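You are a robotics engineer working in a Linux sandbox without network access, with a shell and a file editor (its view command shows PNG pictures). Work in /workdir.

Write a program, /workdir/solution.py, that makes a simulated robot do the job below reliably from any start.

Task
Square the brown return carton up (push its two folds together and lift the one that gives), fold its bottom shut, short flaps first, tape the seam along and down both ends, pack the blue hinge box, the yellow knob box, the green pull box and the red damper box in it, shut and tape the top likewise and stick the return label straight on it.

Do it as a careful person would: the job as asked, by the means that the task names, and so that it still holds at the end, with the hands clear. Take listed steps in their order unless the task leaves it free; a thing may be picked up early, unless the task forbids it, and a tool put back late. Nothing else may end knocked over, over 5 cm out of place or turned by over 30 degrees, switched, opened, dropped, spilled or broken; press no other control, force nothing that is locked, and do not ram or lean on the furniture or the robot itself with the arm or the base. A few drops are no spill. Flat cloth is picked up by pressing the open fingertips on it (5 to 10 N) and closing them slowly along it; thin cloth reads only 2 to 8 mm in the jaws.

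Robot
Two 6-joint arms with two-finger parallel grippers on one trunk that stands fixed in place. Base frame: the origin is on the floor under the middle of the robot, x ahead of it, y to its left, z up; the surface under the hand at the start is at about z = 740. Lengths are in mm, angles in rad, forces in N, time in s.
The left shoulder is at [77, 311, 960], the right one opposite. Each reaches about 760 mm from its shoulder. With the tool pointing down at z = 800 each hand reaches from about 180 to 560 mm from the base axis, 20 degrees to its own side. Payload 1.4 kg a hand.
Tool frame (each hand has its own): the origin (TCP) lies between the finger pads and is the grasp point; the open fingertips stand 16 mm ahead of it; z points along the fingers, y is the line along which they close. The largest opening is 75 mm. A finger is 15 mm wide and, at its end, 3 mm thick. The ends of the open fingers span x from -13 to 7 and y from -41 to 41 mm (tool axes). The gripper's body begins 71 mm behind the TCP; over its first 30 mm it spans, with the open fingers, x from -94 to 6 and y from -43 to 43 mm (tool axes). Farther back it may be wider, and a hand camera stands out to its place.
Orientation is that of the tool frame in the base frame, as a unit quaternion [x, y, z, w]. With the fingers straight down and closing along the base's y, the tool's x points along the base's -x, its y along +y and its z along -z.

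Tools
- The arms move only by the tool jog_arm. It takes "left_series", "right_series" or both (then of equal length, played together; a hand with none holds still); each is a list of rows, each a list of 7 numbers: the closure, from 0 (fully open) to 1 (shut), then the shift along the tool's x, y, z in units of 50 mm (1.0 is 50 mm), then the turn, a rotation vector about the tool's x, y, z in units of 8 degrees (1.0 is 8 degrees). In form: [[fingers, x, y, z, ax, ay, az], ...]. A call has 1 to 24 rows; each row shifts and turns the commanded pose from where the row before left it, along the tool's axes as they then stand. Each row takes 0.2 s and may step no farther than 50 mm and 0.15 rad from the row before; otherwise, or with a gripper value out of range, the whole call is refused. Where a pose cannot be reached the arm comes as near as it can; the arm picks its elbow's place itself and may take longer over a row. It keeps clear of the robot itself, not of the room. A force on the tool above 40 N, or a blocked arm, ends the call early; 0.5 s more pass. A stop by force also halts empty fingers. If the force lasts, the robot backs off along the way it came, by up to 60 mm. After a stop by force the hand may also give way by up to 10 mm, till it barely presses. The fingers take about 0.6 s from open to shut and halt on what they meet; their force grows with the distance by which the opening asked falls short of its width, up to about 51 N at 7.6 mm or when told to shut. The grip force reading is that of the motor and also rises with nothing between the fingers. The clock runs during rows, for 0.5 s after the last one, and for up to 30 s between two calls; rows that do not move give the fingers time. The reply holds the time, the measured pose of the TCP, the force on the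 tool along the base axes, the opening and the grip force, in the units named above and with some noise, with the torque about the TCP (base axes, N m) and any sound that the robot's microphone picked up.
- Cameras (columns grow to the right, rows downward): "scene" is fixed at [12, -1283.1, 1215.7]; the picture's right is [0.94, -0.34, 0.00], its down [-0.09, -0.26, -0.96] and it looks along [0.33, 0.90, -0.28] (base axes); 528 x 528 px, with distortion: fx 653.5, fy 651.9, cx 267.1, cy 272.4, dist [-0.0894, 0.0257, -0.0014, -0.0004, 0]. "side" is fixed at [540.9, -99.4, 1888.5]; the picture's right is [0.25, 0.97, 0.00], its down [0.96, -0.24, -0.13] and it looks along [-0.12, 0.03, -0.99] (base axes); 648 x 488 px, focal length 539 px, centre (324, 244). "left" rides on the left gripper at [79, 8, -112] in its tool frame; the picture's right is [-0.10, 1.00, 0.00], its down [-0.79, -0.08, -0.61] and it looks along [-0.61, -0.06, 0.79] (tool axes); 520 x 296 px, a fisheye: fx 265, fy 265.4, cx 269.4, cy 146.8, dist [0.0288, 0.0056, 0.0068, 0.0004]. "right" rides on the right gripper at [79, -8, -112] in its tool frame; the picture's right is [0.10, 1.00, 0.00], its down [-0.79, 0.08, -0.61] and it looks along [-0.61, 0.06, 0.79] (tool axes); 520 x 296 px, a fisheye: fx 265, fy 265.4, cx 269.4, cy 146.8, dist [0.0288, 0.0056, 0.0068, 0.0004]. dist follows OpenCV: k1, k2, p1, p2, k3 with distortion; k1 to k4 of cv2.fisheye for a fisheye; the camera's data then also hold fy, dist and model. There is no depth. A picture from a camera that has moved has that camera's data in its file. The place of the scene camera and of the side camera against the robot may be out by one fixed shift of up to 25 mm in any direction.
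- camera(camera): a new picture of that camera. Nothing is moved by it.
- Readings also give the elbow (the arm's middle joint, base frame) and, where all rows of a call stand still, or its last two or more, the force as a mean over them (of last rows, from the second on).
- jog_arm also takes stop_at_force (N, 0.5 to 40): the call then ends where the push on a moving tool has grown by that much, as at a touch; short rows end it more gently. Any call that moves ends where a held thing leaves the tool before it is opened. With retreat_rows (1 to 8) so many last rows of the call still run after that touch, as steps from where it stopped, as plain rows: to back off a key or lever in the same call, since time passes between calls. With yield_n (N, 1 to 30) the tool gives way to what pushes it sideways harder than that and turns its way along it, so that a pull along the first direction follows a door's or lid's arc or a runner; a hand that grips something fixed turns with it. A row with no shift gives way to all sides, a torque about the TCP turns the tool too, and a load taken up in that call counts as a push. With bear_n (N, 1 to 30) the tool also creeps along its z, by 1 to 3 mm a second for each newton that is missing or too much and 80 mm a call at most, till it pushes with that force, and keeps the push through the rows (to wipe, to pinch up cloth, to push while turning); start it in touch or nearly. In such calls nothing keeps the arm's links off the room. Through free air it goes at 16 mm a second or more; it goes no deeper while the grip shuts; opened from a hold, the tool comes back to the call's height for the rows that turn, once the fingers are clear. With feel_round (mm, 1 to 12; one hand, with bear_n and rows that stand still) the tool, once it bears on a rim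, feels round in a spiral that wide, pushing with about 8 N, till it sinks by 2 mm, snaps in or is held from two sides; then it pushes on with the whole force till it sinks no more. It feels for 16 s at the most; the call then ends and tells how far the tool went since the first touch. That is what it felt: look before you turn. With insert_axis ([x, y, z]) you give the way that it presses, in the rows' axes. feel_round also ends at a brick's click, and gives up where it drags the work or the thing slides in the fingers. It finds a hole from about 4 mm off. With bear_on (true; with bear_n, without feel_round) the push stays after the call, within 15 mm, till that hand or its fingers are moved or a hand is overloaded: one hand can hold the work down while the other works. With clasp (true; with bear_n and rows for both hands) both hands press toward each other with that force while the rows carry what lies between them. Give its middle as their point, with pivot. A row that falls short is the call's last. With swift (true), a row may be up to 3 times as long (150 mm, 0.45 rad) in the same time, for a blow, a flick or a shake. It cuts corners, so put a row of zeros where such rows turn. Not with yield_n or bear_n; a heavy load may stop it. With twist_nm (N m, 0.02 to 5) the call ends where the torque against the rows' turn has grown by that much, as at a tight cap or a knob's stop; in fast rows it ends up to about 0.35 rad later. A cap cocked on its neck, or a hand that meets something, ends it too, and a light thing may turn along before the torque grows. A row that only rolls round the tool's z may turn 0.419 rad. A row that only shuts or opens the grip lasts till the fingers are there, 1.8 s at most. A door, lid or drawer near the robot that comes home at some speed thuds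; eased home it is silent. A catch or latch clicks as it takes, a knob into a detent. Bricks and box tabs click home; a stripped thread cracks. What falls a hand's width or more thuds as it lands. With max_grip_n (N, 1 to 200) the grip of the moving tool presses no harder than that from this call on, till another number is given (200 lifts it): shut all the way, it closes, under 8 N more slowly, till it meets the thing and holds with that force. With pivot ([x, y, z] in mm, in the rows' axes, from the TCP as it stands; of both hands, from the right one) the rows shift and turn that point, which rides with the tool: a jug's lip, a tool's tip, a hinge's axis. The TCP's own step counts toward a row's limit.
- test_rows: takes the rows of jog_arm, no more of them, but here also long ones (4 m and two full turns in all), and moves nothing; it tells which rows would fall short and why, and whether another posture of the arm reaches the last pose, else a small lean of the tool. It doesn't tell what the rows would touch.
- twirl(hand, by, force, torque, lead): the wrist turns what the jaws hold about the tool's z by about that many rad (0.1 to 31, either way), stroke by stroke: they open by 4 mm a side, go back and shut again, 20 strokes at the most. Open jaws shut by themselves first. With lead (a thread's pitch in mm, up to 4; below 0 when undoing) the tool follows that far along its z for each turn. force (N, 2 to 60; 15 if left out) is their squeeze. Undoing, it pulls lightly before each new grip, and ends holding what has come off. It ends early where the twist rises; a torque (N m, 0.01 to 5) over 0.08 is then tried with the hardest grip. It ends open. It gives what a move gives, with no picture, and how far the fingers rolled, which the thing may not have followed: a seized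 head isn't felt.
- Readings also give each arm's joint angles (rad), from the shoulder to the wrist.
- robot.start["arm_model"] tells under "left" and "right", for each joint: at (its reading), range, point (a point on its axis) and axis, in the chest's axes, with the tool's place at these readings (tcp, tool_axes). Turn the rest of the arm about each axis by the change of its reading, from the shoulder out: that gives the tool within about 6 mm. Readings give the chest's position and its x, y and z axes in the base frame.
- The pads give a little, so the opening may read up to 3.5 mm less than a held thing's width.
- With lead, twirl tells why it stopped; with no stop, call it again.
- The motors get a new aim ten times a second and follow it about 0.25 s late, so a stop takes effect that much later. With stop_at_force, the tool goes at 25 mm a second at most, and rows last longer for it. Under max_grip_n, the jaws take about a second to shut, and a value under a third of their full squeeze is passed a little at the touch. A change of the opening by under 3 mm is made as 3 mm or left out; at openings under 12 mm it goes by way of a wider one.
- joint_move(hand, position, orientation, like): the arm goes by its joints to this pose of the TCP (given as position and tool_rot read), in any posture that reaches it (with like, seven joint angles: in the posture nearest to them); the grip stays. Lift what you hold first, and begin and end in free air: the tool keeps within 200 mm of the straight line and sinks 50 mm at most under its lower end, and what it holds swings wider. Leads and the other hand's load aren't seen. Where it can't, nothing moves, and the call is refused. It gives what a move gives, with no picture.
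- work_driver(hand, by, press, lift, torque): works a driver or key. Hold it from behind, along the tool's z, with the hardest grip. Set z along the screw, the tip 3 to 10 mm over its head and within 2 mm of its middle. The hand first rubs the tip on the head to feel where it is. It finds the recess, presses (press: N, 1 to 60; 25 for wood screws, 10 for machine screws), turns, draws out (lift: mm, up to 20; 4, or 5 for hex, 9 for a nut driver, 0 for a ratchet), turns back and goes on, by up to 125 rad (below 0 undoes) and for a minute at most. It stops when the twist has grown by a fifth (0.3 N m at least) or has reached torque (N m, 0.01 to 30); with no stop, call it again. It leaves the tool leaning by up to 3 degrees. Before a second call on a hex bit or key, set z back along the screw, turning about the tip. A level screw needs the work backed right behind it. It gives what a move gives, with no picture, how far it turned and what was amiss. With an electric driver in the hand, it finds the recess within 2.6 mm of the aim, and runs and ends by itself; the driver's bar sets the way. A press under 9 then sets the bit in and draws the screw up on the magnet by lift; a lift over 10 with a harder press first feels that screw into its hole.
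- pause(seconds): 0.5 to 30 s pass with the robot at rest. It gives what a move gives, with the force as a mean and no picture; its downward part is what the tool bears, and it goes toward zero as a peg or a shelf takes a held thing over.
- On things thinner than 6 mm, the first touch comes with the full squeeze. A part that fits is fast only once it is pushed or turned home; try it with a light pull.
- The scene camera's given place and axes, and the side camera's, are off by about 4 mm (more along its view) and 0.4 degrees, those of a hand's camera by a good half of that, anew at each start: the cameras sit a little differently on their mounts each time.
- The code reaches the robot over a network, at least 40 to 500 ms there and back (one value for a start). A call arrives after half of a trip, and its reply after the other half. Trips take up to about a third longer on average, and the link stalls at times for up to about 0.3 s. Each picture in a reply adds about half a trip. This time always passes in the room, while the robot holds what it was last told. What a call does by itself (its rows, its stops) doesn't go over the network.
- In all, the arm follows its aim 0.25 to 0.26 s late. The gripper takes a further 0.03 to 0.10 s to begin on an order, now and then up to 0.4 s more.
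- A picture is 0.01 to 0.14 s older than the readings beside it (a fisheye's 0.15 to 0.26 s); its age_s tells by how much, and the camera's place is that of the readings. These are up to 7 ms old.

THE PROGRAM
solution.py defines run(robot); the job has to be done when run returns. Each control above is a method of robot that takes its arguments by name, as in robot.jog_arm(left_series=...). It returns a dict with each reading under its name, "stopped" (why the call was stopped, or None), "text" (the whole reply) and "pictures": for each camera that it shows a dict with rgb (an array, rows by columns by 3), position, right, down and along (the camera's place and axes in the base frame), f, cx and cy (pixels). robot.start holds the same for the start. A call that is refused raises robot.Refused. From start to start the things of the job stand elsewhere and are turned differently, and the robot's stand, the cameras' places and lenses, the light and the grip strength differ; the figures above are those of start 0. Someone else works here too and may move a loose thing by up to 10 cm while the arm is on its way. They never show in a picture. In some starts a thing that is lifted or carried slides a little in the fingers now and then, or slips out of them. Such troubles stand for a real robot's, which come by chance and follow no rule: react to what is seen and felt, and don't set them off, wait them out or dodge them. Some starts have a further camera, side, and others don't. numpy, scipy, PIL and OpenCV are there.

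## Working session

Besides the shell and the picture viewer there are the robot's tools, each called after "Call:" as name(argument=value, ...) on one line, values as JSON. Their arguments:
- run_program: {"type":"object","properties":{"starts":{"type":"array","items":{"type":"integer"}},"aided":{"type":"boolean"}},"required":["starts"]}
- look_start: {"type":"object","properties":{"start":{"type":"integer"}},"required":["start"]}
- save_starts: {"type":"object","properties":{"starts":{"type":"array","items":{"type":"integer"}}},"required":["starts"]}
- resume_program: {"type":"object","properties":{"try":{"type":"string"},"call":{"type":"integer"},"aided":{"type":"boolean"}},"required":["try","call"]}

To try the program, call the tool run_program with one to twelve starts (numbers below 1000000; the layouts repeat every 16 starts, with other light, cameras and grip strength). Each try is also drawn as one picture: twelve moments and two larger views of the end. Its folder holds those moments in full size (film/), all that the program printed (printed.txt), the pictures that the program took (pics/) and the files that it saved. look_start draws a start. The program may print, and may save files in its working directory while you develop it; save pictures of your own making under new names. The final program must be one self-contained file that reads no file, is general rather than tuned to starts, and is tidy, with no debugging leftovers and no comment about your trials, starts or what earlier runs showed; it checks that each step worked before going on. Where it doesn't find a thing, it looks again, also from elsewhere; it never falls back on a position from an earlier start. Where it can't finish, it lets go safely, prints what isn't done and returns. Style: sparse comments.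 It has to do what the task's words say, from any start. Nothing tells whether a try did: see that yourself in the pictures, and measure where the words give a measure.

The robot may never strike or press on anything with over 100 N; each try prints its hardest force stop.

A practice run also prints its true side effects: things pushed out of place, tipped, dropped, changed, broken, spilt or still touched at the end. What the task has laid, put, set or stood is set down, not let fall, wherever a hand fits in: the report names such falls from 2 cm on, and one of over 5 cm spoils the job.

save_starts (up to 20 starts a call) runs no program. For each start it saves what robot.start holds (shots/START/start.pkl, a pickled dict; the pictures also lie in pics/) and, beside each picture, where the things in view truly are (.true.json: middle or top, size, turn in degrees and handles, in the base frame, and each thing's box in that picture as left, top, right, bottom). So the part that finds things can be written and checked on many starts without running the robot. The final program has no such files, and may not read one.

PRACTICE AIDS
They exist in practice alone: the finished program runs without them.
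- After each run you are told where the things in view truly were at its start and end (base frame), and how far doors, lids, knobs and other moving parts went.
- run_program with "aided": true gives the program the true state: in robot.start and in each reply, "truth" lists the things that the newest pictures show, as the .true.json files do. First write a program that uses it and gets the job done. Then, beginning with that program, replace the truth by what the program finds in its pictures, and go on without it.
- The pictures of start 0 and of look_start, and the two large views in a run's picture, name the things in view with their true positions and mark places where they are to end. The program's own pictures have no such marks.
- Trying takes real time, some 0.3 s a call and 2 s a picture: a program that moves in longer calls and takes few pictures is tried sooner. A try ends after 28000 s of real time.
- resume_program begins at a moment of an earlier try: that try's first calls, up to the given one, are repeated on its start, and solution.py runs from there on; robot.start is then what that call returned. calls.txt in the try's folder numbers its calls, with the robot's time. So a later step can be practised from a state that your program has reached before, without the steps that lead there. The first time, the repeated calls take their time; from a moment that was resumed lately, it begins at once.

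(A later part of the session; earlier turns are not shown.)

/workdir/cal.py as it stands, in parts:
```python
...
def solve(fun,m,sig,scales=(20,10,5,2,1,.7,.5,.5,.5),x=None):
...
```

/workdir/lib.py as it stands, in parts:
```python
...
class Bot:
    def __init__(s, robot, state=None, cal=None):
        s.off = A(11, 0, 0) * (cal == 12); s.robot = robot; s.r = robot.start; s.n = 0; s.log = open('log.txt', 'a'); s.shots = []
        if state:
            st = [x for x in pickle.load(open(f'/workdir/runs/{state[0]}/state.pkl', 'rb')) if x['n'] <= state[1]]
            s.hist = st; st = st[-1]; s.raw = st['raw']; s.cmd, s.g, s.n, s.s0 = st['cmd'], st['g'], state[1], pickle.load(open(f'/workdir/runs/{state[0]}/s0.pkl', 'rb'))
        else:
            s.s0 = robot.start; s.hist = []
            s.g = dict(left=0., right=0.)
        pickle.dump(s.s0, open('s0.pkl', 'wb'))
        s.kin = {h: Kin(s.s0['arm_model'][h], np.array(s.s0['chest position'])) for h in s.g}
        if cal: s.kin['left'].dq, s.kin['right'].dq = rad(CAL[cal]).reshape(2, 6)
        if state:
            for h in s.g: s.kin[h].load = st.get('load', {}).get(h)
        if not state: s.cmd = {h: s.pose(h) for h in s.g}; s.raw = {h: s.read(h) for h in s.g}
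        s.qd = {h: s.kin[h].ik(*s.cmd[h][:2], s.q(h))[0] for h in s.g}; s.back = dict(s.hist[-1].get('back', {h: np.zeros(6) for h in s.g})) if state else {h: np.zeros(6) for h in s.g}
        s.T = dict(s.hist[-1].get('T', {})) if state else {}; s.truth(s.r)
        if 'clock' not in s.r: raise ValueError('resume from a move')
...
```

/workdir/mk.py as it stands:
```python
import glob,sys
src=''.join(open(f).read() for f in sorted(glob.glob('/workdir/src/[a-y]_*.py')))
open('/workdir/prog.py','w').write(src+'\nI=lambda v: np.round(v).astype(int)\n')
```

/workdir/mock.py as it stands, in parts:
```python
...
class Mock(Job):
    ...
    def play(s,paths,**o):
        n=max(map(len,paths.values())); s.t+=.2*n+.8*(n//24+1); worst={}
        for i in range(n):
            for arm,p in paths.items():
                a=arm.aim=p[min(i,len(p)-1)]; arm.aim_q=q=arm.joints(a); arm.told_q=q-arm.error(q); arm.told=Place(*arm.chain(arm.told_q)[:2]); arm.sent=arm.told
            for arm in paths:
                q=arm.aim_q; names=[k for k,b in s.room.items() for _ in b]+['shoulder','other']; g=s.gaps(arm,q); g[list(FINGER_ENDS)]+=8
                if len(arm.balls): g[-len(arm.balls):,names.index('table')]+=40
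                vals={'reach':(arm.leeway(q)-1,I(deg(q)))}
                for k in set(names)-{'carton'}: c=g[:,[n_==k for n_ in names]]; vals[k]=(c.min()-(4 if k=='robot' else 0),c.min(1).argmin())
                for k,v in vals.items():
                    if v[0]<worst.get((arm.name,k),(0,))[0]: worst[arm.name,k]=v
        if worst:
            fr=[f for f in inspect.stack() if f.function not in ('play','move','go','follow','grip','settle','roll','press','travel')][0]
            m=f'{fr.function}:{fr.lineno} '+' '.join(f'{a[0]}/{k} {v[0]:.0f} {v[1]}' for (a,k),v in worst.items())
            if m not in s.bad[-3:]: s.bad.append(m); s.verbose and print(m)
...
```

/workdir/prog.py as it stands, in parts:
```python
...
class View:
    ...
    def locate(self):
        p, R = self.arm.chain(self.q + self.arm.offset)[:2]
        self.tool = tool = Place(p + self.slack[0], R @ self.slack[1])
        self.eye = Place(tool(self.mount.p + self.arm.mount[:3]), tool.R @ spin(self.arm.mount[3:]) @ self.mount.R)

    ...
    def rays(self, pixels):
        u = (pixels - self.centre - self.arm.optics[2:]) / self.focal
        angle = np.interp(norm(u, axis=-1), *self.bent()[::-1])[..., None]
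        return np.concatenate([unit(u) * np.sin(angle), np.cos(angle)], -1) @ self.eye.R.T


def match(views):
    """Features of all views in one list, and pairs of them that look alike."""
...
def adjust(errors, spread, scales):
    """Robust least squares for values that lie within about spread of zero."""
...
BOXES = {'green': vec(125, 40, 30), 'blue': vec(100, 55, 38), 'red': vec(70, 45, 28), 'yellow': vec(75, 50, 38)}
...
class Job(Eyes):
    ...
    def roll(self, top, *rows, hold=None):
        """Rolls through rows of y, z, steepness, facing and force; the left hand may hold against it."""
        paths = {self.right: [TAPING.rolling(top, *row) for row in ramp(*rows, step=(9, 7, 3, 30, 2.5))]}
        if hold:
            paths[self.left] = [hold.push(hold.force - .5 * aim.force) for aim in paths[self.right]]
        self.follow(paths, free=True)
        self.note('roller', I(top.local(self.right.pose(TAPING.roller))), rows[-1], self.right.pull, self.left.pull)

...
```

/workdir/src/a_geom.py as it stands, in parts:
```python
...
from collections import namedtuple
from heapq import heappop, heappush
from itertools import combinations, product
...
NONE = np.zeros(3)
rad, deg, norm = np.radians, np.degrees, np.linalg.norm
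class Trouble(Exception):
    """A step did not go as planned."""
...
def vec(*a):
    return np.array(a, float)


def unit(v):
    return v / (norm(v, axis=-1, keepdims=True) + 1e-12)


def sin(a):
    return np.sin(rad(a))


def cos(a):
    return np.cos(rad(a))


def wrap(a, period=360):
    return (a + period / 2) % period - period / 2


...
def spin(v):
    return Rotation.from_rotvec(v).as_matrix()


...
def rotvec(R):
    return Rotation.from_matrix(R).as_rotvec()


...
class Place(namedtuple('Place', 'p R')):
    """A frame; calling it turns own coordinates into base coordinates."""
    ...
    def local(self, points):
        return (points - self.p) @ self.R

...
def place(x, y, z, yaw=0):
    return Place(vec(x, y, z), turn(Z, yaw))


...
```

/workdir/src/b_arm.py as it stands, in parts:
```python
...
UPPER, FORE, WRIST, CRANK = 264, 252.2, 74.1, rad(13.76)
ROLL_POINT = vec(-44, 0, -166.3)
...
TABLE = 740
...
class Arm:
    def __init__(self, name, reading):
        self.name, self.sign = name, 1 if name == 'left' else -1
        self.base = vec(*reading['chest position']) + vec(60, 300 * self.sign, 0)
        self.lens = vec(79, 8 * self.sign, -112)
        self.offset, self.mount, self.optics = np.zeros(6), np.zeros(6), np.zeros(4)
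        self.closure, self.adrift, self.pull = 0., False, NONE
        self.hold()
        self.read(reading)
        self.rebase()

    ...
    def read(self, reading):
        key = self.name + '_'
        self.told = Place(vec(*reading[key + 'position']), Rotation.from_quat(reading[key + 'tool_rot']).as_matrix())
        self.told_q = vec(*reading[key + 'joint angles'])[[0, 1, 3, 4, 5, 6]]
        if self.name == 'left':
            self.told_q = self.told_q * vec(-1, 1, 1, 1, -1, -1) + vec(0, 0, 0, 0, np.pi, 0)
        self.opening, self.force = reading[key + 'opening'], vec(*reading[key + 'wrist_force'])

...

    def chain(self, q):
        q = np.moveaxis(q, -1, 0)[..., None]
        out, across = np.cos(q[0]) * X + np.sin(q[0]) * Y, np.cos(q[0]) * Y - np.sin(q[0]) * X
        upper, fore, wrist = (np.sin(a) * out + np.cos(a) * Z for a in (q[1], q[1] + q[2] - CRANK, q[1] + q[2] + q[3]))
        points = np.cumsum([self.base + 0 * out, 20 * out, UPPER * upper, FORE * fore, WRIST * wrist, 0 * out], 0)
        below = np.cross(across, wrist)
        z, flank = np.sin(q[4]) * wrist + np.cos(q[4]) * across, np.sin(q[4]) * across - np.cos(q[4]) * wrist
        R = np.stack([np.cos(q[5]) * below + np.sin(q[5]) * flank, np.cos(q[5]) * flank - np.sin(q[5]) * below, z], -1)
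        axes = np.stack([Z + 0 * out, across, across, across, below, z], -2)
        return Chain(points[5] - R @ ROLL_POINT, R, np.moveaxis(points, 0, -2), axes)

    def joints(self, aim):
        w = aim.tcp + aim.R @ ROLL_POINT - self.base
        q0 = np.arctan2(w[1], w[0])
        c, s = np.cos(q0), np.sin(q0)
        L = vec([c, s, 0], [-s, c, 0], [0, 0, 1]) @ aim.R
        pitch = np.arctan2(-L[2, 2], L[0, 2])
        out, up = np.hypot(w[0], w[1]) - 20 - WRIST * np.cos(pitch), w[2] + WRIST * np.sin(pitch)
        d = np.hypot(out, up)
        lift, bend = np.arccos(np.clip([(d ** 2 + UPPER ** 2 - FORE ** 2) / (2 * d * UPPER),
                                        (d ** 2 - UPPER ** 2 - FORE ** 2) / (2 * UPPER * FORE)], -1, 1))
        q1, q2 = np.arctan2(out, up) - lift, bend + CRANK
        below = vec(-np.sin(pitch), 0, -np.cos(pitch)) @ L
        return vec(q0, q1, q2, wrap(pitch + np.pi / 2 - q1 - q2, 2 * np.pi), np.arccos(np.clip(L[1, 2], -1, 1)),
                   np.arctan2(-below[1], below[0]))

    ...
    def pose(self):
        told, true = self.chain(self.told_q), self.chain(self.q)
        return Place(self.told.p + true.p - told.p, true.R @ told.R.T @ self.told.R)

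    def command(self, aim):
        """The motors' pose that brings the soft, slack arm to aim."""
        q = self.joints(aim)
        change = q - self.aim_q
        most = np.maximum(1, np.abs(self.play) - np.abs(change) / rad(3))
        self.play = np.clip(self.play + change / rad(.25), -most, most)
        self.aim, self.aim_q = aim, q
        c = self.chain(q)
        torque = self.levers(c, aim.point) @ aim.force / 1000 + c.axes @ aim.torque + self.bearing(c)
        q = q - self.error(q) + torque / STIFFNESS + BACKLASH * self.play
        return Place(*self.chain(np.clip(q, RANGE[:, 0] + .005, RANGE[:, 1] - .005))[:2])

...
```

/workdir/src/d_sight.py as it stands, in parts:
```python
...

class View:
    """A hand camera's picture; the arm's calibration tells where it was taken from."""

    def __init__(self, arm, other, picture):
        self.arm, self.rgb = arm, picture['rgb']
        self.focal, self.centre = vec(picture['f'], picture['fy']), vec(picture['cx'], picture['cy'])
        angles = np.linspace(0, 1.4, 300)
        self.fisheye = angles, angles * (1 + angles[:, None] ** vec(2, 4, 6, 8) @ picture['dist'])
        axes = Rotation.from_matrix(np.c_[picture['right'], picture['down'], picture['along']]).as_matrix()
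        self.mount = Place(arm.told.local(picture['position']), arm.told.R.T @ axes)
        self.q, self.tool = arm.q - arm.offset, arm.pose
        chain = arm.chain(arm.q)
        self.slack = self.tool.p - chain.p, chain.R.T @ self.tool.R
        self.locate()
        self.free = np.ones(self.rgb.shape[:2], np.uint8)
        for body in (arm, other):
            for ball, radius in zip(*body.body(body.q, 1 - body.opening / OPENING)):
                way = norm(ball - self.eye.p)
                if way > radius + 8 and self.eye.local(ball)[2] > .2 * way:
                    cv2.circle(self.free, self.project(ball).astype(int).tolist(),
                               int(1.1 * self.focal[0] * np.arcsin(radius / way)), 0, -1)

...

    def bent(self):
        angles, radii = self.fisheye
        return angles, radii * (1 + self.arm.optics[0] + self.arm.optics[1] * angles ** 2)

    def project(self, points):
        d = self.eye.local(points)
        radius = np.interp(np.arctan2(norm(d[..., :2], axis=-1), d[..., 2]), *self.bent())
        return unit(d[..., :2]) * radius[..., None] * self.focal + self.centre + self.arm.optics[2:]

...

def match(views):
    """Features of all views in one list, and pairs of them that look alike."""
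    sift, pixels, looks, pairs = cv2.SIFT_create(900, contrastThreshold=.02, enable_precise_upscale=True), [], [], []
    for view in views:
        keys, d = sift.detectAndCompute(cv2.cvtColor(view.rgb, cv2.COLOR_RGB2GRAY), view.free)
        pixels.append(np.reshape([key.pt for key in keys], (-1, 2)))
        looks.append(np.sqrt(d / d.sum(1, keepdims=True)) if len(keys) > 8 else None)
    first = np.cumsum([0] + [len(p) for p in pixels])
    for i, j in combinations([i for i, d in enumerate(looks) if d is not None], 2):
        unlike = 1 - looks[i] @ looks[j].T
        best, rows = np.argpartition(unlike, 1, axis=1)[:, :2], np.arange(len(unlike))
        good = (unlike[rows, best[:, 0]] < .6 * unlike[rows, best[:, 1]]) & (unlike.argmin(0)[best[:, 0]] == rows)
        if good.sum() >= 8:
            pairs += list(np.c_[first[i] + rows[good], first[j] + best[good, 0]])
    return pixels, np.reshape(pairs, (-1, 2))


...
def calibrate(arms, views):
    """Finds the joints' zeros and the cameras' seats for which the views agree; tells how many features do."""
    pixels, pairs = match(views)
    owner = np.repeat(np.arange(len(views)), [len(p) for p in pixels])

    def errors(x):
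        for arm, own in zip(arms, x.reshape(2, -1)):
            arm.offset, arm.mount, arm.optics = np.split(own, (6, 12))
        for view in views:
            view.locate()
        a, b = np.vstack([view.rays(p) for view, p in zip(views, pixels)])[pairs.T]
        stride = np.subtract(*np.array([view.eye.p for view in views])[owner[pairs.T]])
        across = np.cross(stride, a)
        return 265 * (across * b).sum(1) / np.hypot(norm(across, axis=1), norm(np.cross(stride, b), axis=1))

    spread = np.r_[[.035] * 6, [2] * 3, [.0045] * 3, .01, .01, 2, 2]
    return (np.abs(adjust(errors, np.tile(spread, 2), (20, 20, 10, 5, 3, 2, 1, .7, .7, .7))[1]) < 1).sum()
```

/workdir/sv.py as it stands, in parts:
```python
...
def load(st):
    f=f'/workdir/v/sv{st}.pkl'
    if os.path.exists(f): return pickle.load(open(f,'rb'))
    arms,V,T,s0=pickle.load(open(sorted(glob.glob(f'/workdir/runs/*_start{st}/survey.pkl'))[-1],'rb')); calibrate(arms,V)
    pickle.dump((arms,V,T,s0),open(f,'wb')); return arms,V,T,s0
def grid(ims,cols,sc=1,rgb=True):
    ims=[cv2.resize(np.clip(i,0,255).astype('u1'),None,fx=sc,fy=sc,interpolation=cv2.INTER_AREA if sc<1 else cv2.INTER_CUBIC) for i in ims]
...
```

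View /workdir/v/a.png

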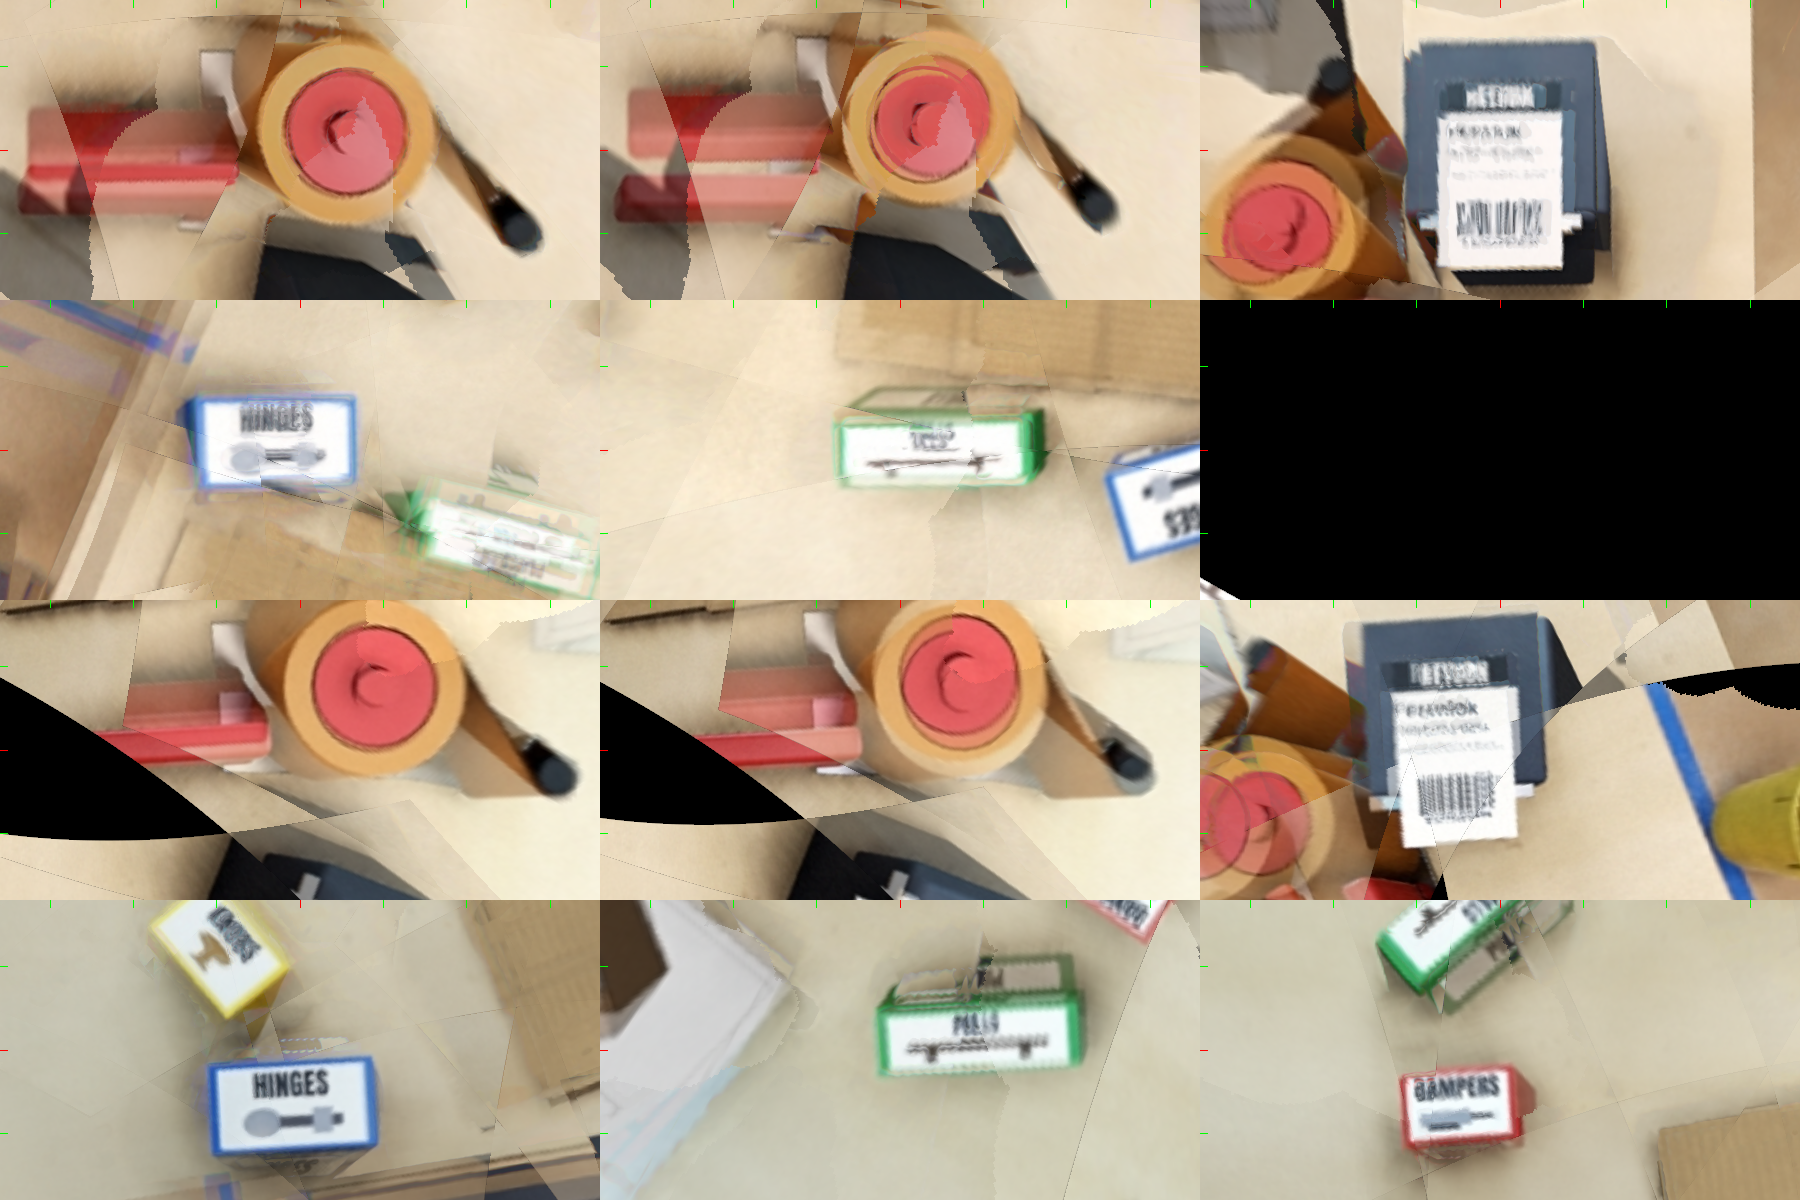

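```bash
cd /workdir; cat > t.py <<'E'
from sv import *
np.set_printoptions(precision=2)
for st in range(16,24):
    arms,V,T,s0=load(st); base=[a.base.copy() for a in arms]
    pixels,pairs=match(V); owner=np.repeat(np.arange(len(V)),[len(p) for p in pixels]); side=np.array([v.arm.sign for v in V])[owner[pairs]]
    cross=side[:,0]!=side[:,1]
    def errors(x):
        for arm,own,b in zip(arms,x.reshape(2,-1),base):
            arm.offset,arm.mount,arm.optics,sh=np.split(own,(6,12,16)); arm.base=b+sh
        for v in V: v.locate()
        a,b=np.vstack([v.rays(p) for v,p in zip(V,pixels)])[pairs.T]
        stride=np.subtract(*np.array([v.eye.p for v in V])[owner[pairs.T]]); ac=np.cross(stride,a)
        return 265*(ac*b).sum(1)/np.hypot(norm(ac,axis=1),norm(np.cross(stride,b),axis=1))
    for sh in (1e-3,15):
        sp=np.r_[[.035]*6,[2]*3,[.0045]*3,.01,.01,2,2,[sh]*3]
        x,e=adjust(errors,np.tile(sp,2),(20,20,10,5,3,2,1,.7,.7,.7)); ok=abs(e)<2
        x=x.reshape(2,-1)
        print(st,'n',ok.sum(),(ok&cross).sum(),'med %.3f cross %.3f'%(np.median(abs(e[ok])),np.median(abs(e[ok&cross]))),'q',deg(x[:,:3]).ravel(),'sh',x[:,16:].ravel(),'mt',x[:,6:9].ravel())
    print('   optics',x[:,12:16].ravel()*[100,100,1,1,100,100,1,1], s0['chest position'], s0['arm_model']['left'][ 'joints'][0] if 'joints' in s0['arm_model']['left'] else '')
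E
time python3 t.py
```

```text
16 n 13990 5543 med 0.342 cross 0.311 q [-2.42  0.4  -0.52 -1.09 -0.02  0.07] sh [-0. -0. -0.  0.  0.  0.] mt [ 1.85  0.55 -3.56 -2.28 -1.17  1.77]
16 n 13994 5543 med 0.338 cross 0.306 q [-0.99  0.34 -0.36  0.07 -0.    0.15] sh [-6.75 -1.99 -0.1   6.79  1.92  0.26] mt [ 1.81  0.83 -3.11 -2.73 -1.52  2.3 ]
   optics [ 0.25 -0.37 -2.52  1.14 -0.03  0.02 -2.37 -0.32] [0.1, -0.1, 959.9] 
17 n 14468 5382 med 0.350 cross 0.380 q [ 2.63  0.44 -0.    2.15  0.33 -0.66] sh [ 0.  0.  0. -0. -0. -0.] mt [-1.76 -0.1   2.19  2.5   0.1  -3.08]
17 n 14519 5408 med 0.340 cross 0.359 q [ 0.7   0.46 -0.12  0.79  0.29 -0.11] sh [ 7.84  4.53 -0.99 -7.79 -4.37  0.85] mt [-1.29 -0.84  1.89  3.32  0.47 -4.42]
   optics [ 0.06 -0.13 -3.07  1.94  0.26  0.24  0.05  2.3 ] [-0.0, -0.0, 960.0] 
18 n 15155 6099 med 0.334 cross 0.325 q [ 0.63  0.2   0.7   2.03  0.41 -0.63] sh [ 0. -0. -0. -0.  0.  0.] mt [-1.21 -2.26  1.64  1.4  -0.94  0.45]
18 n 15173 6104 med 0.332 cross 0.306 q [-0.32  0.12  0.01  0.88  0.49  0.22] sh [ 5.82 -1.05 -4.72 -5.95  1.72  4.77] mt [-0.72 -1.75  0.82  1.26 -1.3   1.76]
   optics [ 0.27 -0.34 -2.13  1.41 -0.13  0.07 -0.55 -1.32] [-0.0, 0.1, 960.1] 
19 n 10624 3562 med 0.327 cross 0.321 q [ 0.23  0.25  0.4  -0.12  0.45 -0.9 ] sh [ 0. -0. -0. -0.  0.  0.] mt [ 0.86 -2.97  2.02  3.62  2.36 -3.51]
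19 n 10626 3574 med 0.316 cross 0.306 q [ 0.08  0.16 -0.34 -0.28  0.53  0.2 ] sh [ 1.2   0.58 -5.55 -1.31 -0.46  5.61] mt [ 1.15 -2.83  0.76  4.37  2.36 -2.68]
   optics [ 0.02 -0.17 -1.53  1.49 -0.   -0.05 -1.4  -0.65] [-0.0, 0.1, 960.1] 
20 n 8864 3198 med 0.416 cross 0.443 q [ 2.2   0.17  0.5   0.52  0.16 -0.32] sh [ 0.  0. -0. -0. -0.  0.] mt [-0.6   1.87 -1.49 -0.81 -0.68 -0.17]
20 n 8913 3244 med 0.387 cross 0.383 q [ 0.99 -0.02 -0.22 -0.16  0.34  1.32] sh [ 4.9   3.87 -8.11 -4.79 -3.83  8.06] mt [ 0.28  1.42 -3.44  0.04  0.08  2.56]
   optics [ 0.44 -0.1  -0.72  2.34  0.13 -0.31 -1.06  0.26] [0.0, 0.1, 959.9] 
21 n 14152 5835 med 0.365 cross 0.373 q [-1.82 -0.16  0.31 -0.21  0.02 -0.19] sh [-0. -0. -0.  0.  0.  0.] mt [-3.88 -0.99  3.84  0.12  0.25  0.73]
21 n 14174 5862 med 0.344 cross 0.328 q [-0.6  -0.28 -0.09  0.44  0.11  0.46] sh [-3.8  -3.78 -4.2   3.82  4.05  4.07] mt [-3.79 -0.12  3.54 -0.3  -0.37  3.22]
   optics [ 0.17 -0.28 -0.98  1.43 -0.21 -0.   -0.76 -1.68] [-0.2, -0.2, 960.0] 
22 n 12857 4424 med 0.327 cross 0.300 q [ 0.9  -0.15  0.96 -0.41 -0.01  0.02] sh [ 0.  0. -0. -0. -0.  0.] mt [-1.39  0.47  2.36  3.59  0.78 -2.88]
22 n 12856 4422 med 0.326 cross 0.296 q [ 0.58 -0.19  0.62 -0.56 -0.    0.38] sh [ 1.12  1.58 -1.93 -1.13 -1.45  1.93] mt [-1.11 -0.01  1.94  3.69  0.83 -2.47]
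   optics [ 0.18 -0.23 -1.47  2.05 -0.    0.1   0.46  0.58] [0.0, 0.1, 960.2] 
23 n 12557 4906 med 0.385 cross 0.370 q [ 3.35  0.33  0.85  3.36 -0.08 -0.01] sh [ 0.  0. -0. -0. -0.  0.] mt [ 0.68  1.49 -1.31  2.47 -0.35 -4.83]
23 n 12574 4920 med 0.363 cross 0.342 q [ 1.15  0.17 -0.29  1.48 -0.01  0.88] sh [ 10.94   2.44  -6.27 -10.92  -2.     5.97] mt [ 0.98  0.86 -3.15  3.    0.17 -3.95]
   optics [ 0.14 -0.29 -4.11  0.7   0.21 -0.09 -0.87  1.56] [0.0, -0.1, 960.0] 
real	1m42.658s
user	2m22.397s
sys	0m2.309s
```

```bash
cd /workdir; python3 - <<'E'
p='src/b_arm.py'; s=open(p).read()
s=s.replace("""        self.offset, self.mount, self.optics = np.zeros(6), np.zeros(6), np.zeros(4)
""","""        self.offset, self.mount, self.optics, self.cast = np.zeros(6), np.zeros(6), np.zeros(4), NONE
        self.seat = self.told_seat = place(*self.base)
""")
s=s.replace("""    def chain(self, q):
        q = np.moveaxis(q, -1, 0)[..., None]
        out, across = np.cos(q[0]) * X + np.sin(q[0]) * Y, np.cos(q[0]) * Y - np.sin(q[0]) * X
        upper, fore, wrist = (np.sin(a) * out + np.cos(a) * Z for a in (q[1], q[1] + q[2] - CRANK, q[1] + q[2] + q[3]))
        points = np.cumsum([self.base + 0 * out,""","""    def chain(self, q, told=False):
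        seat = self.told_seat if told else self.seat
        q, (ahead, left, up) = np.moveaxis(q, -1, 0)[..., None], seat.R.T
        out, across = np.cos(q[0]) * ahead + np.sin(q[0]) * left, np.cos(q[0]) * left - np.sin(q[0]) * ahead
        upper, fore, wrist = (np.sin(a) * out + np.cos(a) * up for a in (q[1], q[1] + q[2] - CRANK, q[1] + q[2] + q[3]))
        points = np.cumsum([seat.p + 0 * out,""")
s=s.replace("axes = np.stack([Z + 0 * out,","axes = np.stack([up + 0 * out,")
s=s.replace("w = aim.tcp + aim.R @ ROLL_POINT - self.base","w = self.seat.local(aim.tcp + aim.R @ ROLL_POINT)")
s=s.replace("[0, 0, 1]) @ aim.R\n","[0, 0, 1]) @ self.seat.R.T @ aim.R\n")
s=s.replace("told, true = self.chain(self.told_q), self.chain(self.q)","told, true = self.chain(self.told_q, True), self.chain(self.q)")
s=s.replace("RANGE[:, 1] - .005))[:2])","RANGE[:, 1] - .005), True)[:2])")
open(p,'w').write(s)
p='mock.py'; s=open(p).read(); s=s.replace("arm.chain(arm.told_q)[:2]","arm.chain(arm.told_q,True)[:2]"); open(p,'w').write(s)
p='src/d_sight.py'; s=open(p).read()
s=s.replace("""            arm.offset, arm.mount, arm.optics = np.split(own, (6, 12))
""","""            arm.offset, arm.mount, arm.optics, shift, tilt = np.split(own, (6, 12, 16, 19))
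            arm.seat = Place(arm.base + shift, spin(np.r_[tilt, 0]))
""")
s=s.replace("[.0045] * 3, .01, .01, 2, 2]","[.0045] * 3, .01, .01, 2, 2, [10] * 3, TILT, TILT]")
s=s.replace("def match(views):","TILT=.01\ndef match(views):")
s=s.replace("""    def bent(self):""","""    @cached_property
    def tone(self):
        \"\"\"Logarithms of brightness, red over green and green over blue.\"\"\"
        return (np.log(cv2.GaussianBlur(self.rgb + np.float32(12), (0, 0), .6)) @ TONES).astype(np.float32)

    def sample(self, image, pixels):
        \"\"\"The image's values at the pixels, and whether these are in plain view.\"\"\"
        pixels = pixels.astype(np.float32)
        return cv2.remap(image, pixels, None, cv2.INTER_LINEAR), cv2.remap(self.free, pixels, None, cv2.INTER_NEAREST) > 0

    def bent(self):""")
s=s.replace("class View:","TONES = vec([1 / 3, 1, 0], [1 / 3, -1, 1], [1 / 3, 0, -1])\n\n\nclass View:")
s+='''

# Shapes are stacks of plates, each given by a corner and its two neighbours.

STEPS = (np.arange(6) + .5) / 6
CORNERS = vec([1, 0, 0], [0, 1, 0], [-1, 1, 1], [0, 0, 1])
SIDES = np.roll(CORNERS, -1, 0) - CORNERS
RIMS = (CORNERS[:, None] + STEPS[:, None] * SIDES[:, None]).reshape(-1, 3)


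def plate(corner, u, v):
    return vec(*corner) + vec(NONE, u, v)


def solid(low, high):
    size = np.diag(np.subtract(high, low))
    return np.array([plate(corner, way * size[i - 1], way * size[i - 2]) for corner, way in ((low, 1), (high, -1))
                     for i in range(3)])


def depth(eye, rays, plates):
    """How far each ray runs until it meets a plate."""
    u, v = plates[:, 1] - plates[:, 0], plates[:, 2] - plates[:, 0]
    into = np.linalg.inv(np.stack([u, v, np.cross(u, v)], 1))
    start, way = (eye - plates[:, 0])[:, None] @ into, rays @ into
    run = -start[..., 2] / (way[..., 2] + 1e-18)
    inside = (np.abs(start + run[..., None] * way - .5)[..., :2].max(-1) <= .5) & (run > 0)
    return np.where(inside, run, np.inf).min(0)


class Edges:
    """The contrast that the views show across the outline of shape(x), by the offset from it in pixels."""

    def __init__(self, views, shape, x, contrast, offsets, creases=0, covers=()):
        plates = shape(x)
        points = (RIMS @ np.array([plates] + [shape(x + .1 * d) for d in np.eye(len(x))])).reshape(len(x) + 1, -1, 3)
        along = np.repeat(SIDES @ plates, len(STEPS), 1).reshape(-1, 3)
        found = []
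        for view in views:
            eye, pixels = view.eye.p, view.project(points)
            normal = unit(view.project(points[0] + .01 * along) - pixels[0])[:, ::-1] * (1, -1)
            before, after = (depth(eye, view.rays(pixels[0] + side * normal), plates) for side in (-1, 1))
            sign, way = np.isfinite(before) * 1. - np.isfinite(after), norm(points[0] - eye, axis=1)
            inner = (sign == 0) & (np.minimum(before, after) > way - 8) & (creases > 0)
            use = ((sign != 0) | inner) & view.sample(view.free, pixels[:1])[1][0]
            if len(covers):
                use &= depth(eye, unit(points[0] - eye), covers) > way - 8
            if not use.any():
                continue
            (a, a_seen), (b, b_seen) = (view.sample(view.tone, pixels[0, use, None] + (offsets[:, None] + side)
                                                    * normal[use, None]) for side in (-1, 1))
            outline = np.tanh(np.maximum(sign[use, None] * ((a - b) @ contrast), 0))
            crease = creases * np.tanh(5 * np.abs(a - b)[..., 0])
            found.append((np.where(inner[use, None], crease, outline) * a_seen * b_seen,
                          (10 * (pixels[1:] - pixels[0]) * normal).sum(-1).T[use],
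                          np.minimum(norm(along[use], axis=1) / way[use], .25), sign[use] != 0))
        if not found:
            raise Trouble('nothing is in view')
        self.offsets = offsets
        self.strength, self.slope, self.weight, self.outer = map(np.concatenate, zip(*found))

    def scores(self, changes, blur):
        smooth = cv2.blur(self.strength, (blur, 1))
        at = np.interp(changes @ self.slope.T, self.offsets, np.arange(len(self.offsets))).round().astype(int)
        return smooth[np.arange(len(smooth)), at] @ self.weight / self.weight.sum()

    def draw(self, change, stray, spread, widths):
        """Draws the change on to the nearest edges, in ever narrower windows."""
        for width in widths:
            off = self.offsets - (self.slope @ change)[:, None]
            pull = self.strength ** 2 * np.exp(-.5 * (off / width) ** 2)
            weighed = self.slope.T * (8 * self.weight * pull.max(1) / width)
            change = change + np.linalg.solve(weighed @ self.slope + np.diag(spread ** -2.), weighed @ (
                (pull * off).sum(1) / (pull.sum(1) + 1e-9)) - (stray + change) / spread ** 2)
        return change


def fit(views, shape, starts, spread, contrast, **options):
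    """The x near one of the starts that lays shape(x) on the views' edges, and the share of its outline that shows."""
    spread = vec(*spread)
    grid = vec(*product(*[np.linspace(-s, s, n) for s, n in zip(spread, (13, 13, 9))]))
    grid = np.pad(grid, ((0, 0), (0, len(spread) - 3)))

    def rough(start):
        scores = Edges(views, shape, start, contrast, np.arange(-50., 51), **options).scores(grid, 5)
        return scores.max(), start + grid[scores.argmax()]

    def fine(x):
        mean = x
        for widths in ((5, 5, 4, 4, 3, 3), (3, 2.5, 2, 2, 2, 2), (2, 1.5, 1.5, 1.5, 1.5, 1.5)):
            edges = Edges(views, shape, x, contrast, np.arange(-12, 12.1, .5), **options)
            x = x + edges.draw(0 * x, x - mean, spread, widths)
        edges = Edges(views, shape, x, contrast, vec(-1, 0, 1), **options)
        return np.average(edges.strength.max(1), weights=edges.weight * (edges.outer + 1e-6)), x

    best = sorted((rough(vec(*start)) for start in starts), key=lambda found: -found[0])[:3]
    return max((fine(x) for _, x in best), key=lambda found: found[0])[::-1]


GRID = np.stack(np.mgrid[60:1100:4, -860:860:4, :1], -1)[:, :, 0].astype(float)


def mosaic(views, z, likeness, step=1):
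    """A map of likeness(tone) at height z over the table."""
    points, total, weights = GRID[::step, ::step] + (TABLE + z) * Z, 0, 1e-3
    for view in views:
        values, seen = view.sample(likeness(view.tone - view.cast).astype(np.float32), view.project(points))
        way = view.eye.p - points
        weight = seen * (way[..., 2] * 400 / (way ** 2).sum(-1)) ** 3
        total, weights = total + weight * values, weights + weight
    return (total / weights).astype(np.float32)


def whiten(views):
    """Gives each view the tone that the bare table has in it."""
    points = GRID[60:190:3, 100:340:3] + TABLE * Z
    tones = np.ma.masked_invalid([np.where(seen[..., None], tone, np.nan)
                                  for tone, seen in (view.sample(view.tone, view.project(points)) for view in views)])
    tones, casts = tones.reshape(len(views), -1, 3), np.zeros((len(views), 1, 3))
    for _ in range(3):
        common = np.ma.median(tones - casts, 0)
        bare = (common[:, 0] > np.ma.median(common[:, 0])).filled(False)
        casts = np.ma.median((tones - common)[:, bare], 1, keepdims=True).filled(0)
    for view, cast in zip(views, casts[:, 0] + np.ma.median(common[bare], 0).filled(0)):
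        view.cast = cast


def spotted(chart, plates, yaws, count=2):
    """The likeliest x, y and yaw of the shape on a map."""
    size, found = int(norm(plates[..., :2], axis=-1).max() / 3) + 14, []
    for yaw in yaws:
        stamp = np.zeros((2 * size + 1,) * 2, np.float32)
        for corners in CORNERS @ place(0, 0, 0, yaw)(plates):
            cv2.fillConvexPoly(stamp, (corners[:, 1::-1] / 4 + size).round().astype(np.int32), 1)
        scores = cv2.filter2D(chart, -1, stamp - cv2.GaussianBlur(stamp, (0, 0), 4), borderType=cv2.BORDER_CONSTANT)
        found.append((scores.max(), *GRID.reshape(-1, 3)[scores.argmax(), :2], yaw))
    return [vec(*f[1:]) for f in sorted(found, reverse=True)[:count]]
'''
s=s.replace("self.arm, self.rgb = arm, picture['rgb']","self.arm, self.rgb, self.cast = arm, picture['rgb'], arm.cast")
open(p,'w').write(s)
E
sed -i 's/^from heapq import/from functools import cached_property\nfrom heapq import/' src/a_geom.py; python3 mk.py
python3 - <<'E'
import re
s=open('/workdir/sv.py').read()
s=s.replace("[-1],'rb')); calibrate(arms,V)","[-1],'rb'))\n    for a in arms: a.seat=a.told_seat=place(*a.base)\n    calibrate(arms,V); whiten(V)")
open('/workdir/sv.py','w').write(s)
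E
rm v/sv*.pkl
cat > t.py <<'E'
from sv import *
np.set_printoptions(precision=2)
COL={'red':(1.0,-.25),'blue':(-.67,-.75),'green':(-1.0,.5),'yellow':(.03,1.1)}
def hue(c):
    c=unit(vec(*c))
    return lambda t: np.clip((t[...,1:]@c-2*np.abs(t[...,1:]@(c[1],-c[0]))-.1)*3,0,1)
NAME={'blue':'blue hinge box','yellow':'yellow knob box','green':'green pull box','red':'red damper box'}
ims=[]
for st in range(16,24):
    arms,V,T,s0=load(st); print(st,[ (deg(a.offset),a.seat.p-a.base,deg(rotvec(a.seat.R))[:2]) for a in arms])
    F=[]
    for n,d in BOXES.items():
        t=time.time(); ch=mosaic(V,d[2],hue(COL[n])); pl=solid(-d/2,d/2)
        if n=='red': ch[:,:200]=0
        S=spotted(ch,pl,range(0,180,10))
        near=sorted(V,key=lambda v:norm(v.eye.p-(*S[0][:2],740)))[:16]
        x,q=fit(near,lambda x:place(x[0],x[1],TABLE+d[2]/2+x[3],x[2])(pl),[np.r_[s,0] for s in S],(12,12,10,6),np.r_[0,unit(vec(*COL[n]))]*4)
        c=T[NAME[n]]; print('   ',n,x[:2]-c['centre'][:2],'yaw %.1f z %.1f q %.2f t %.1f'%(wrap(x[2]-c['yaw'],180),x[3],q,time.time()-t),x[:2]-S[0][:2])
E
time python3 t.py
```

```text
16 [(array([-1.37,  0.4 , -0.31, -0.72, -1.95,  1.36]), array([-4.78, -1.78, -0.25]), array([-0.04, -0.04])), (array([-0.3 ,  0.02,  0.1 ,  3.65,  1.9 , -1.01]), array([4.79, 1.76, 0.29]), array([0.04, 0.03]))]
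    green [-100.7     5.12] yaw -80.6 z -6.1 q 0.20 t 0.8 [-5.7   0.12]
    blue [ 21.87 498.99] yaw 37.6 z 0.4 q 0.19 t 0.8 [-73.13  66.99]
    red [-23.46  -7.1 ] yaw -88.4 z -1.6 q 0.32 t 0.8 [  2.54 -10.1 ]
    yellow [-60.97 -51.51] yaw -1.7 z -9.8 q 0.31 t 0.8 [ 7.03 -0.51]
17 [(array([ 1.18,  0.41, -0.12,  1.69,  0.14, -1.27]), array([ 5.55,  2.74, -2.42]), array([ 0.26, -0.14])), (array([ 1.14,  0.04,  0.03, -3.83, -1.41, -1.66]), array([-5.54, -2.71,  2.4 ]), array([-0.16,  0.13]))]
    green [-8.75 11.69] yaw 1.4 z -6.6 q 0.62 t 0.8 [22.25 -0.31]
    blue [ 128.88 -666.8 ] yaw -40.4 z -2.1 q 0.16 t 0.9 [14.88 10.2 ]
    red [-29.97 -11.09] yaw -2.0 z -15.7 q 0.32 t 0.8 [ 16.03 -25.09]
    yellow [ -417.75 -1101.11] yaw 12.6 z 10.2 q 0.21 t 0.7 [-3.75 -0.11]
18 [(array([ 0.07,  0.14,  0.11,  2.85, -2.45,  0.3 ]), array([ 4.25, -0.63, -3.11]), array([-0.14,  0.1 ])), (array([ 1.28,  0.71,  0.2 , -1.7 ,  1.45, -0.09]), array([-4.2 ,  0.83,  3.07]), array([ 0.14, -0.19]))]
    green [-128.58   27.22] yaw -3.6 z -13.9 q 0.21 t 0.7 [  4.42 -13.78]
    blue [  83.51 -845.94] yaw 40.1 z 2.2 q 0.27 t 0.7 [  544.51 -1017.94]
    red [-79.63  25.71] yaw 3.3 z -5.8 q 0.32 t 0.8 [-31.63  24.71]
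    yellow [ -225.1  -1250.21] yaw -61.8 z 13.5 q 0.19 t 0.7 [-3.1  -4.21]
19 [(array([ 0.19,  0.07, -0.33,  2.83,  0.59,  3.04]), array([ 0.98,  0.15, -3.47]), array([0.12, 0.13])), (array([-0.21,  0.57,  0.12,  0.84, -1.31, -1.78]), array([-1.02, -0.1 ,  3.48]), array([ 0.06, -0.15]))]
    green [-92.58 -47.63] yaw 78.7 z -7.8 q 0.20 t 0.8 [  3.42 -11.63]
    blue [-13.01   1.03] yaw 1.0 z -2.6 q 0.79 t 0.7 [ 4.99 -3.97]
    red [-47.44 -46.94] yaw 79.3 z -8.8 q 0.22 t 0.7 [16.56 -8.94]
    yellow [ -139.85 -1252.58] yaw 29.4 z 3.5 q 0.19 t 0.7 [ -0.85 -12.58]
20 [(array([ 1.35, -0.33,  0.01,  3.94,  2.11,  0.55]), array([ 3.69,  2.22, -5.17]), array([0.33, 0.24])), (array([ 0.06,  0.22,  1.26, -1.24, -2.35,  1.36]), array([-3.66, -2.23,  5.18]), array([-0.07, -0.25]))]
    green [-16.02   5.24] yaw 1.4 z -2.7 q 0.70 t 0.7 [  9.98 -19.76]
    blue [-12.38  46.95] yaw 14.1 z -17.0 q 0.59 t 0.8 [-492.38 1267.95]
    red [-32.39 -14.53] yaw 6.1 z -4.8 q 0.29 t 0.8 [11.61 -3.53]
    yellow [  -90.84 -1201.4 ] yaw 4.3 z -3.8 q 0.22 t 0.7 [  4.16 -19.4 ]
21 [(array([-0.83, -0.33, -0.04, -3.02, -0.87,  4.59]), array([-2.43, -3.33, -1.16]), array([-0.13,  0.29])), (array([ 0.24,  0.35,  0.19, -0.34,  2.74, -0.88]), array([2.42, 3.36, 1.19]), array([ 0.09, -0.25]))]
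    green [ 8.46 -3.42] yaw -1.5 z -8.2 q 0.56 t 0.8 [21.46 20.58]
    blue [ 9.55 -1.51] yaw -1.2 z -6.0 q 0.76 t 0.8 [13.55 -7.51]
    red [-6.82 -4.01] yaw -88.1 z -3.0 q 0.31 t 0.7 [ 9.18 -7.01]
    yellow [  -27.51 -1027.51] yaw 70.5 z 8.8 q 0.23 t 0.7 [-1.51 -8.51]
22 [(array([ 0.66, -0.35,  0.57, -0.48,  2.56,  2.63]), array([ 0.75,  0.66, -0.5 ]), array([0.16, 0.16])), (array([-0.53, -0.05,  0.4 , -0.65, -1.59, -1.84]), array([-0.68, -0.67,  0.54]), array([-0.11, -0.11]))]
    green [-1.8  -0.71] yaw 0.3 z -6.0 q 0.67 t 0.8 [14.2   3.29]
    blue [-606.14  357.4 ] yaw 83.5 z 0.7 q 0.25 t 0.7 [-23.14   2.4 ]
    red [-52.5  -21.68] yaw -87.2 z -11.2 q 0.29 t 0.8 [15.5  -6.68]
    yellow [  -65.69 -1157.21] yaw -78.7 z -2.8 q 0.20 t 0.8 [ -2.69 -11.21]
23 [(array([ 1.74,  0.32, -0.4 ,  6.97,  0.05, -0.38]), array([ 7.43,  1.65, -7.16]), array([ 0.29, -0.29])), (array([ 1.99, -0.27,  0.82, -2.56,  0.21,  2.01]), array([-7.44, -1.54,  7.12]), array([0.02, 0.27]))]
    green [-23.54  18.63] yaw 2.0 z -1.9 q 0.55 t 0.8 [9.46 2.63]
    blue [-22.43   6.81] yaw 2.0 z 0.4 q 0.81 t 0.8 [ 2.57 -2.19]
    red [-65.04   9.3 ] yaw 1.5 z -4.1 q 0.34 t 0.8 [-13.04 -21.7 ]
    yellow [    5.39 -1018.63] yaw -64.9 z 5.4 q 0.21 t 0.8 [17.39 -0.63]
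real	1m31.199s
user	2m7.421s
sys	0m1.723s
```

```bash
cd /workdir; cat > t2.py <<'E'
from sv import *
COL={'red':(1.0,-.25),'blue':(-.67,-.75),'green':(-1.0,.5),'yellow':(.03,1.1)}
def hue(c):
    c=unit(vec(*c))
    return lambda t: np.clip((t[...,1:]@c-2*np.abs(t[...,1:]@(c[1],-c[0]))-.1)*3,0,1)
ims=[]
for st in (16,19):
    arms,V,T,s0=load(st)
    for n,d in BOXES.items(): ims.append(255*mosaic(V,d[2],hue(COL[n]))[::-1,::-1]**.7)
    ims.append(255*mosaic(V,0,lambda t:np.exp(-(t**2)@vec(40,200,200)))[::-1,::-1])
    for k,(a,b) in enumerate(((128,200),(128,400),(128,400))): ims.append(a+b*mosaic(V,0,lambda t:t[...,k])[::-1,::-1])
grid(ims,4,1)
E
python3 t2.py
```

```text
(no output)
```

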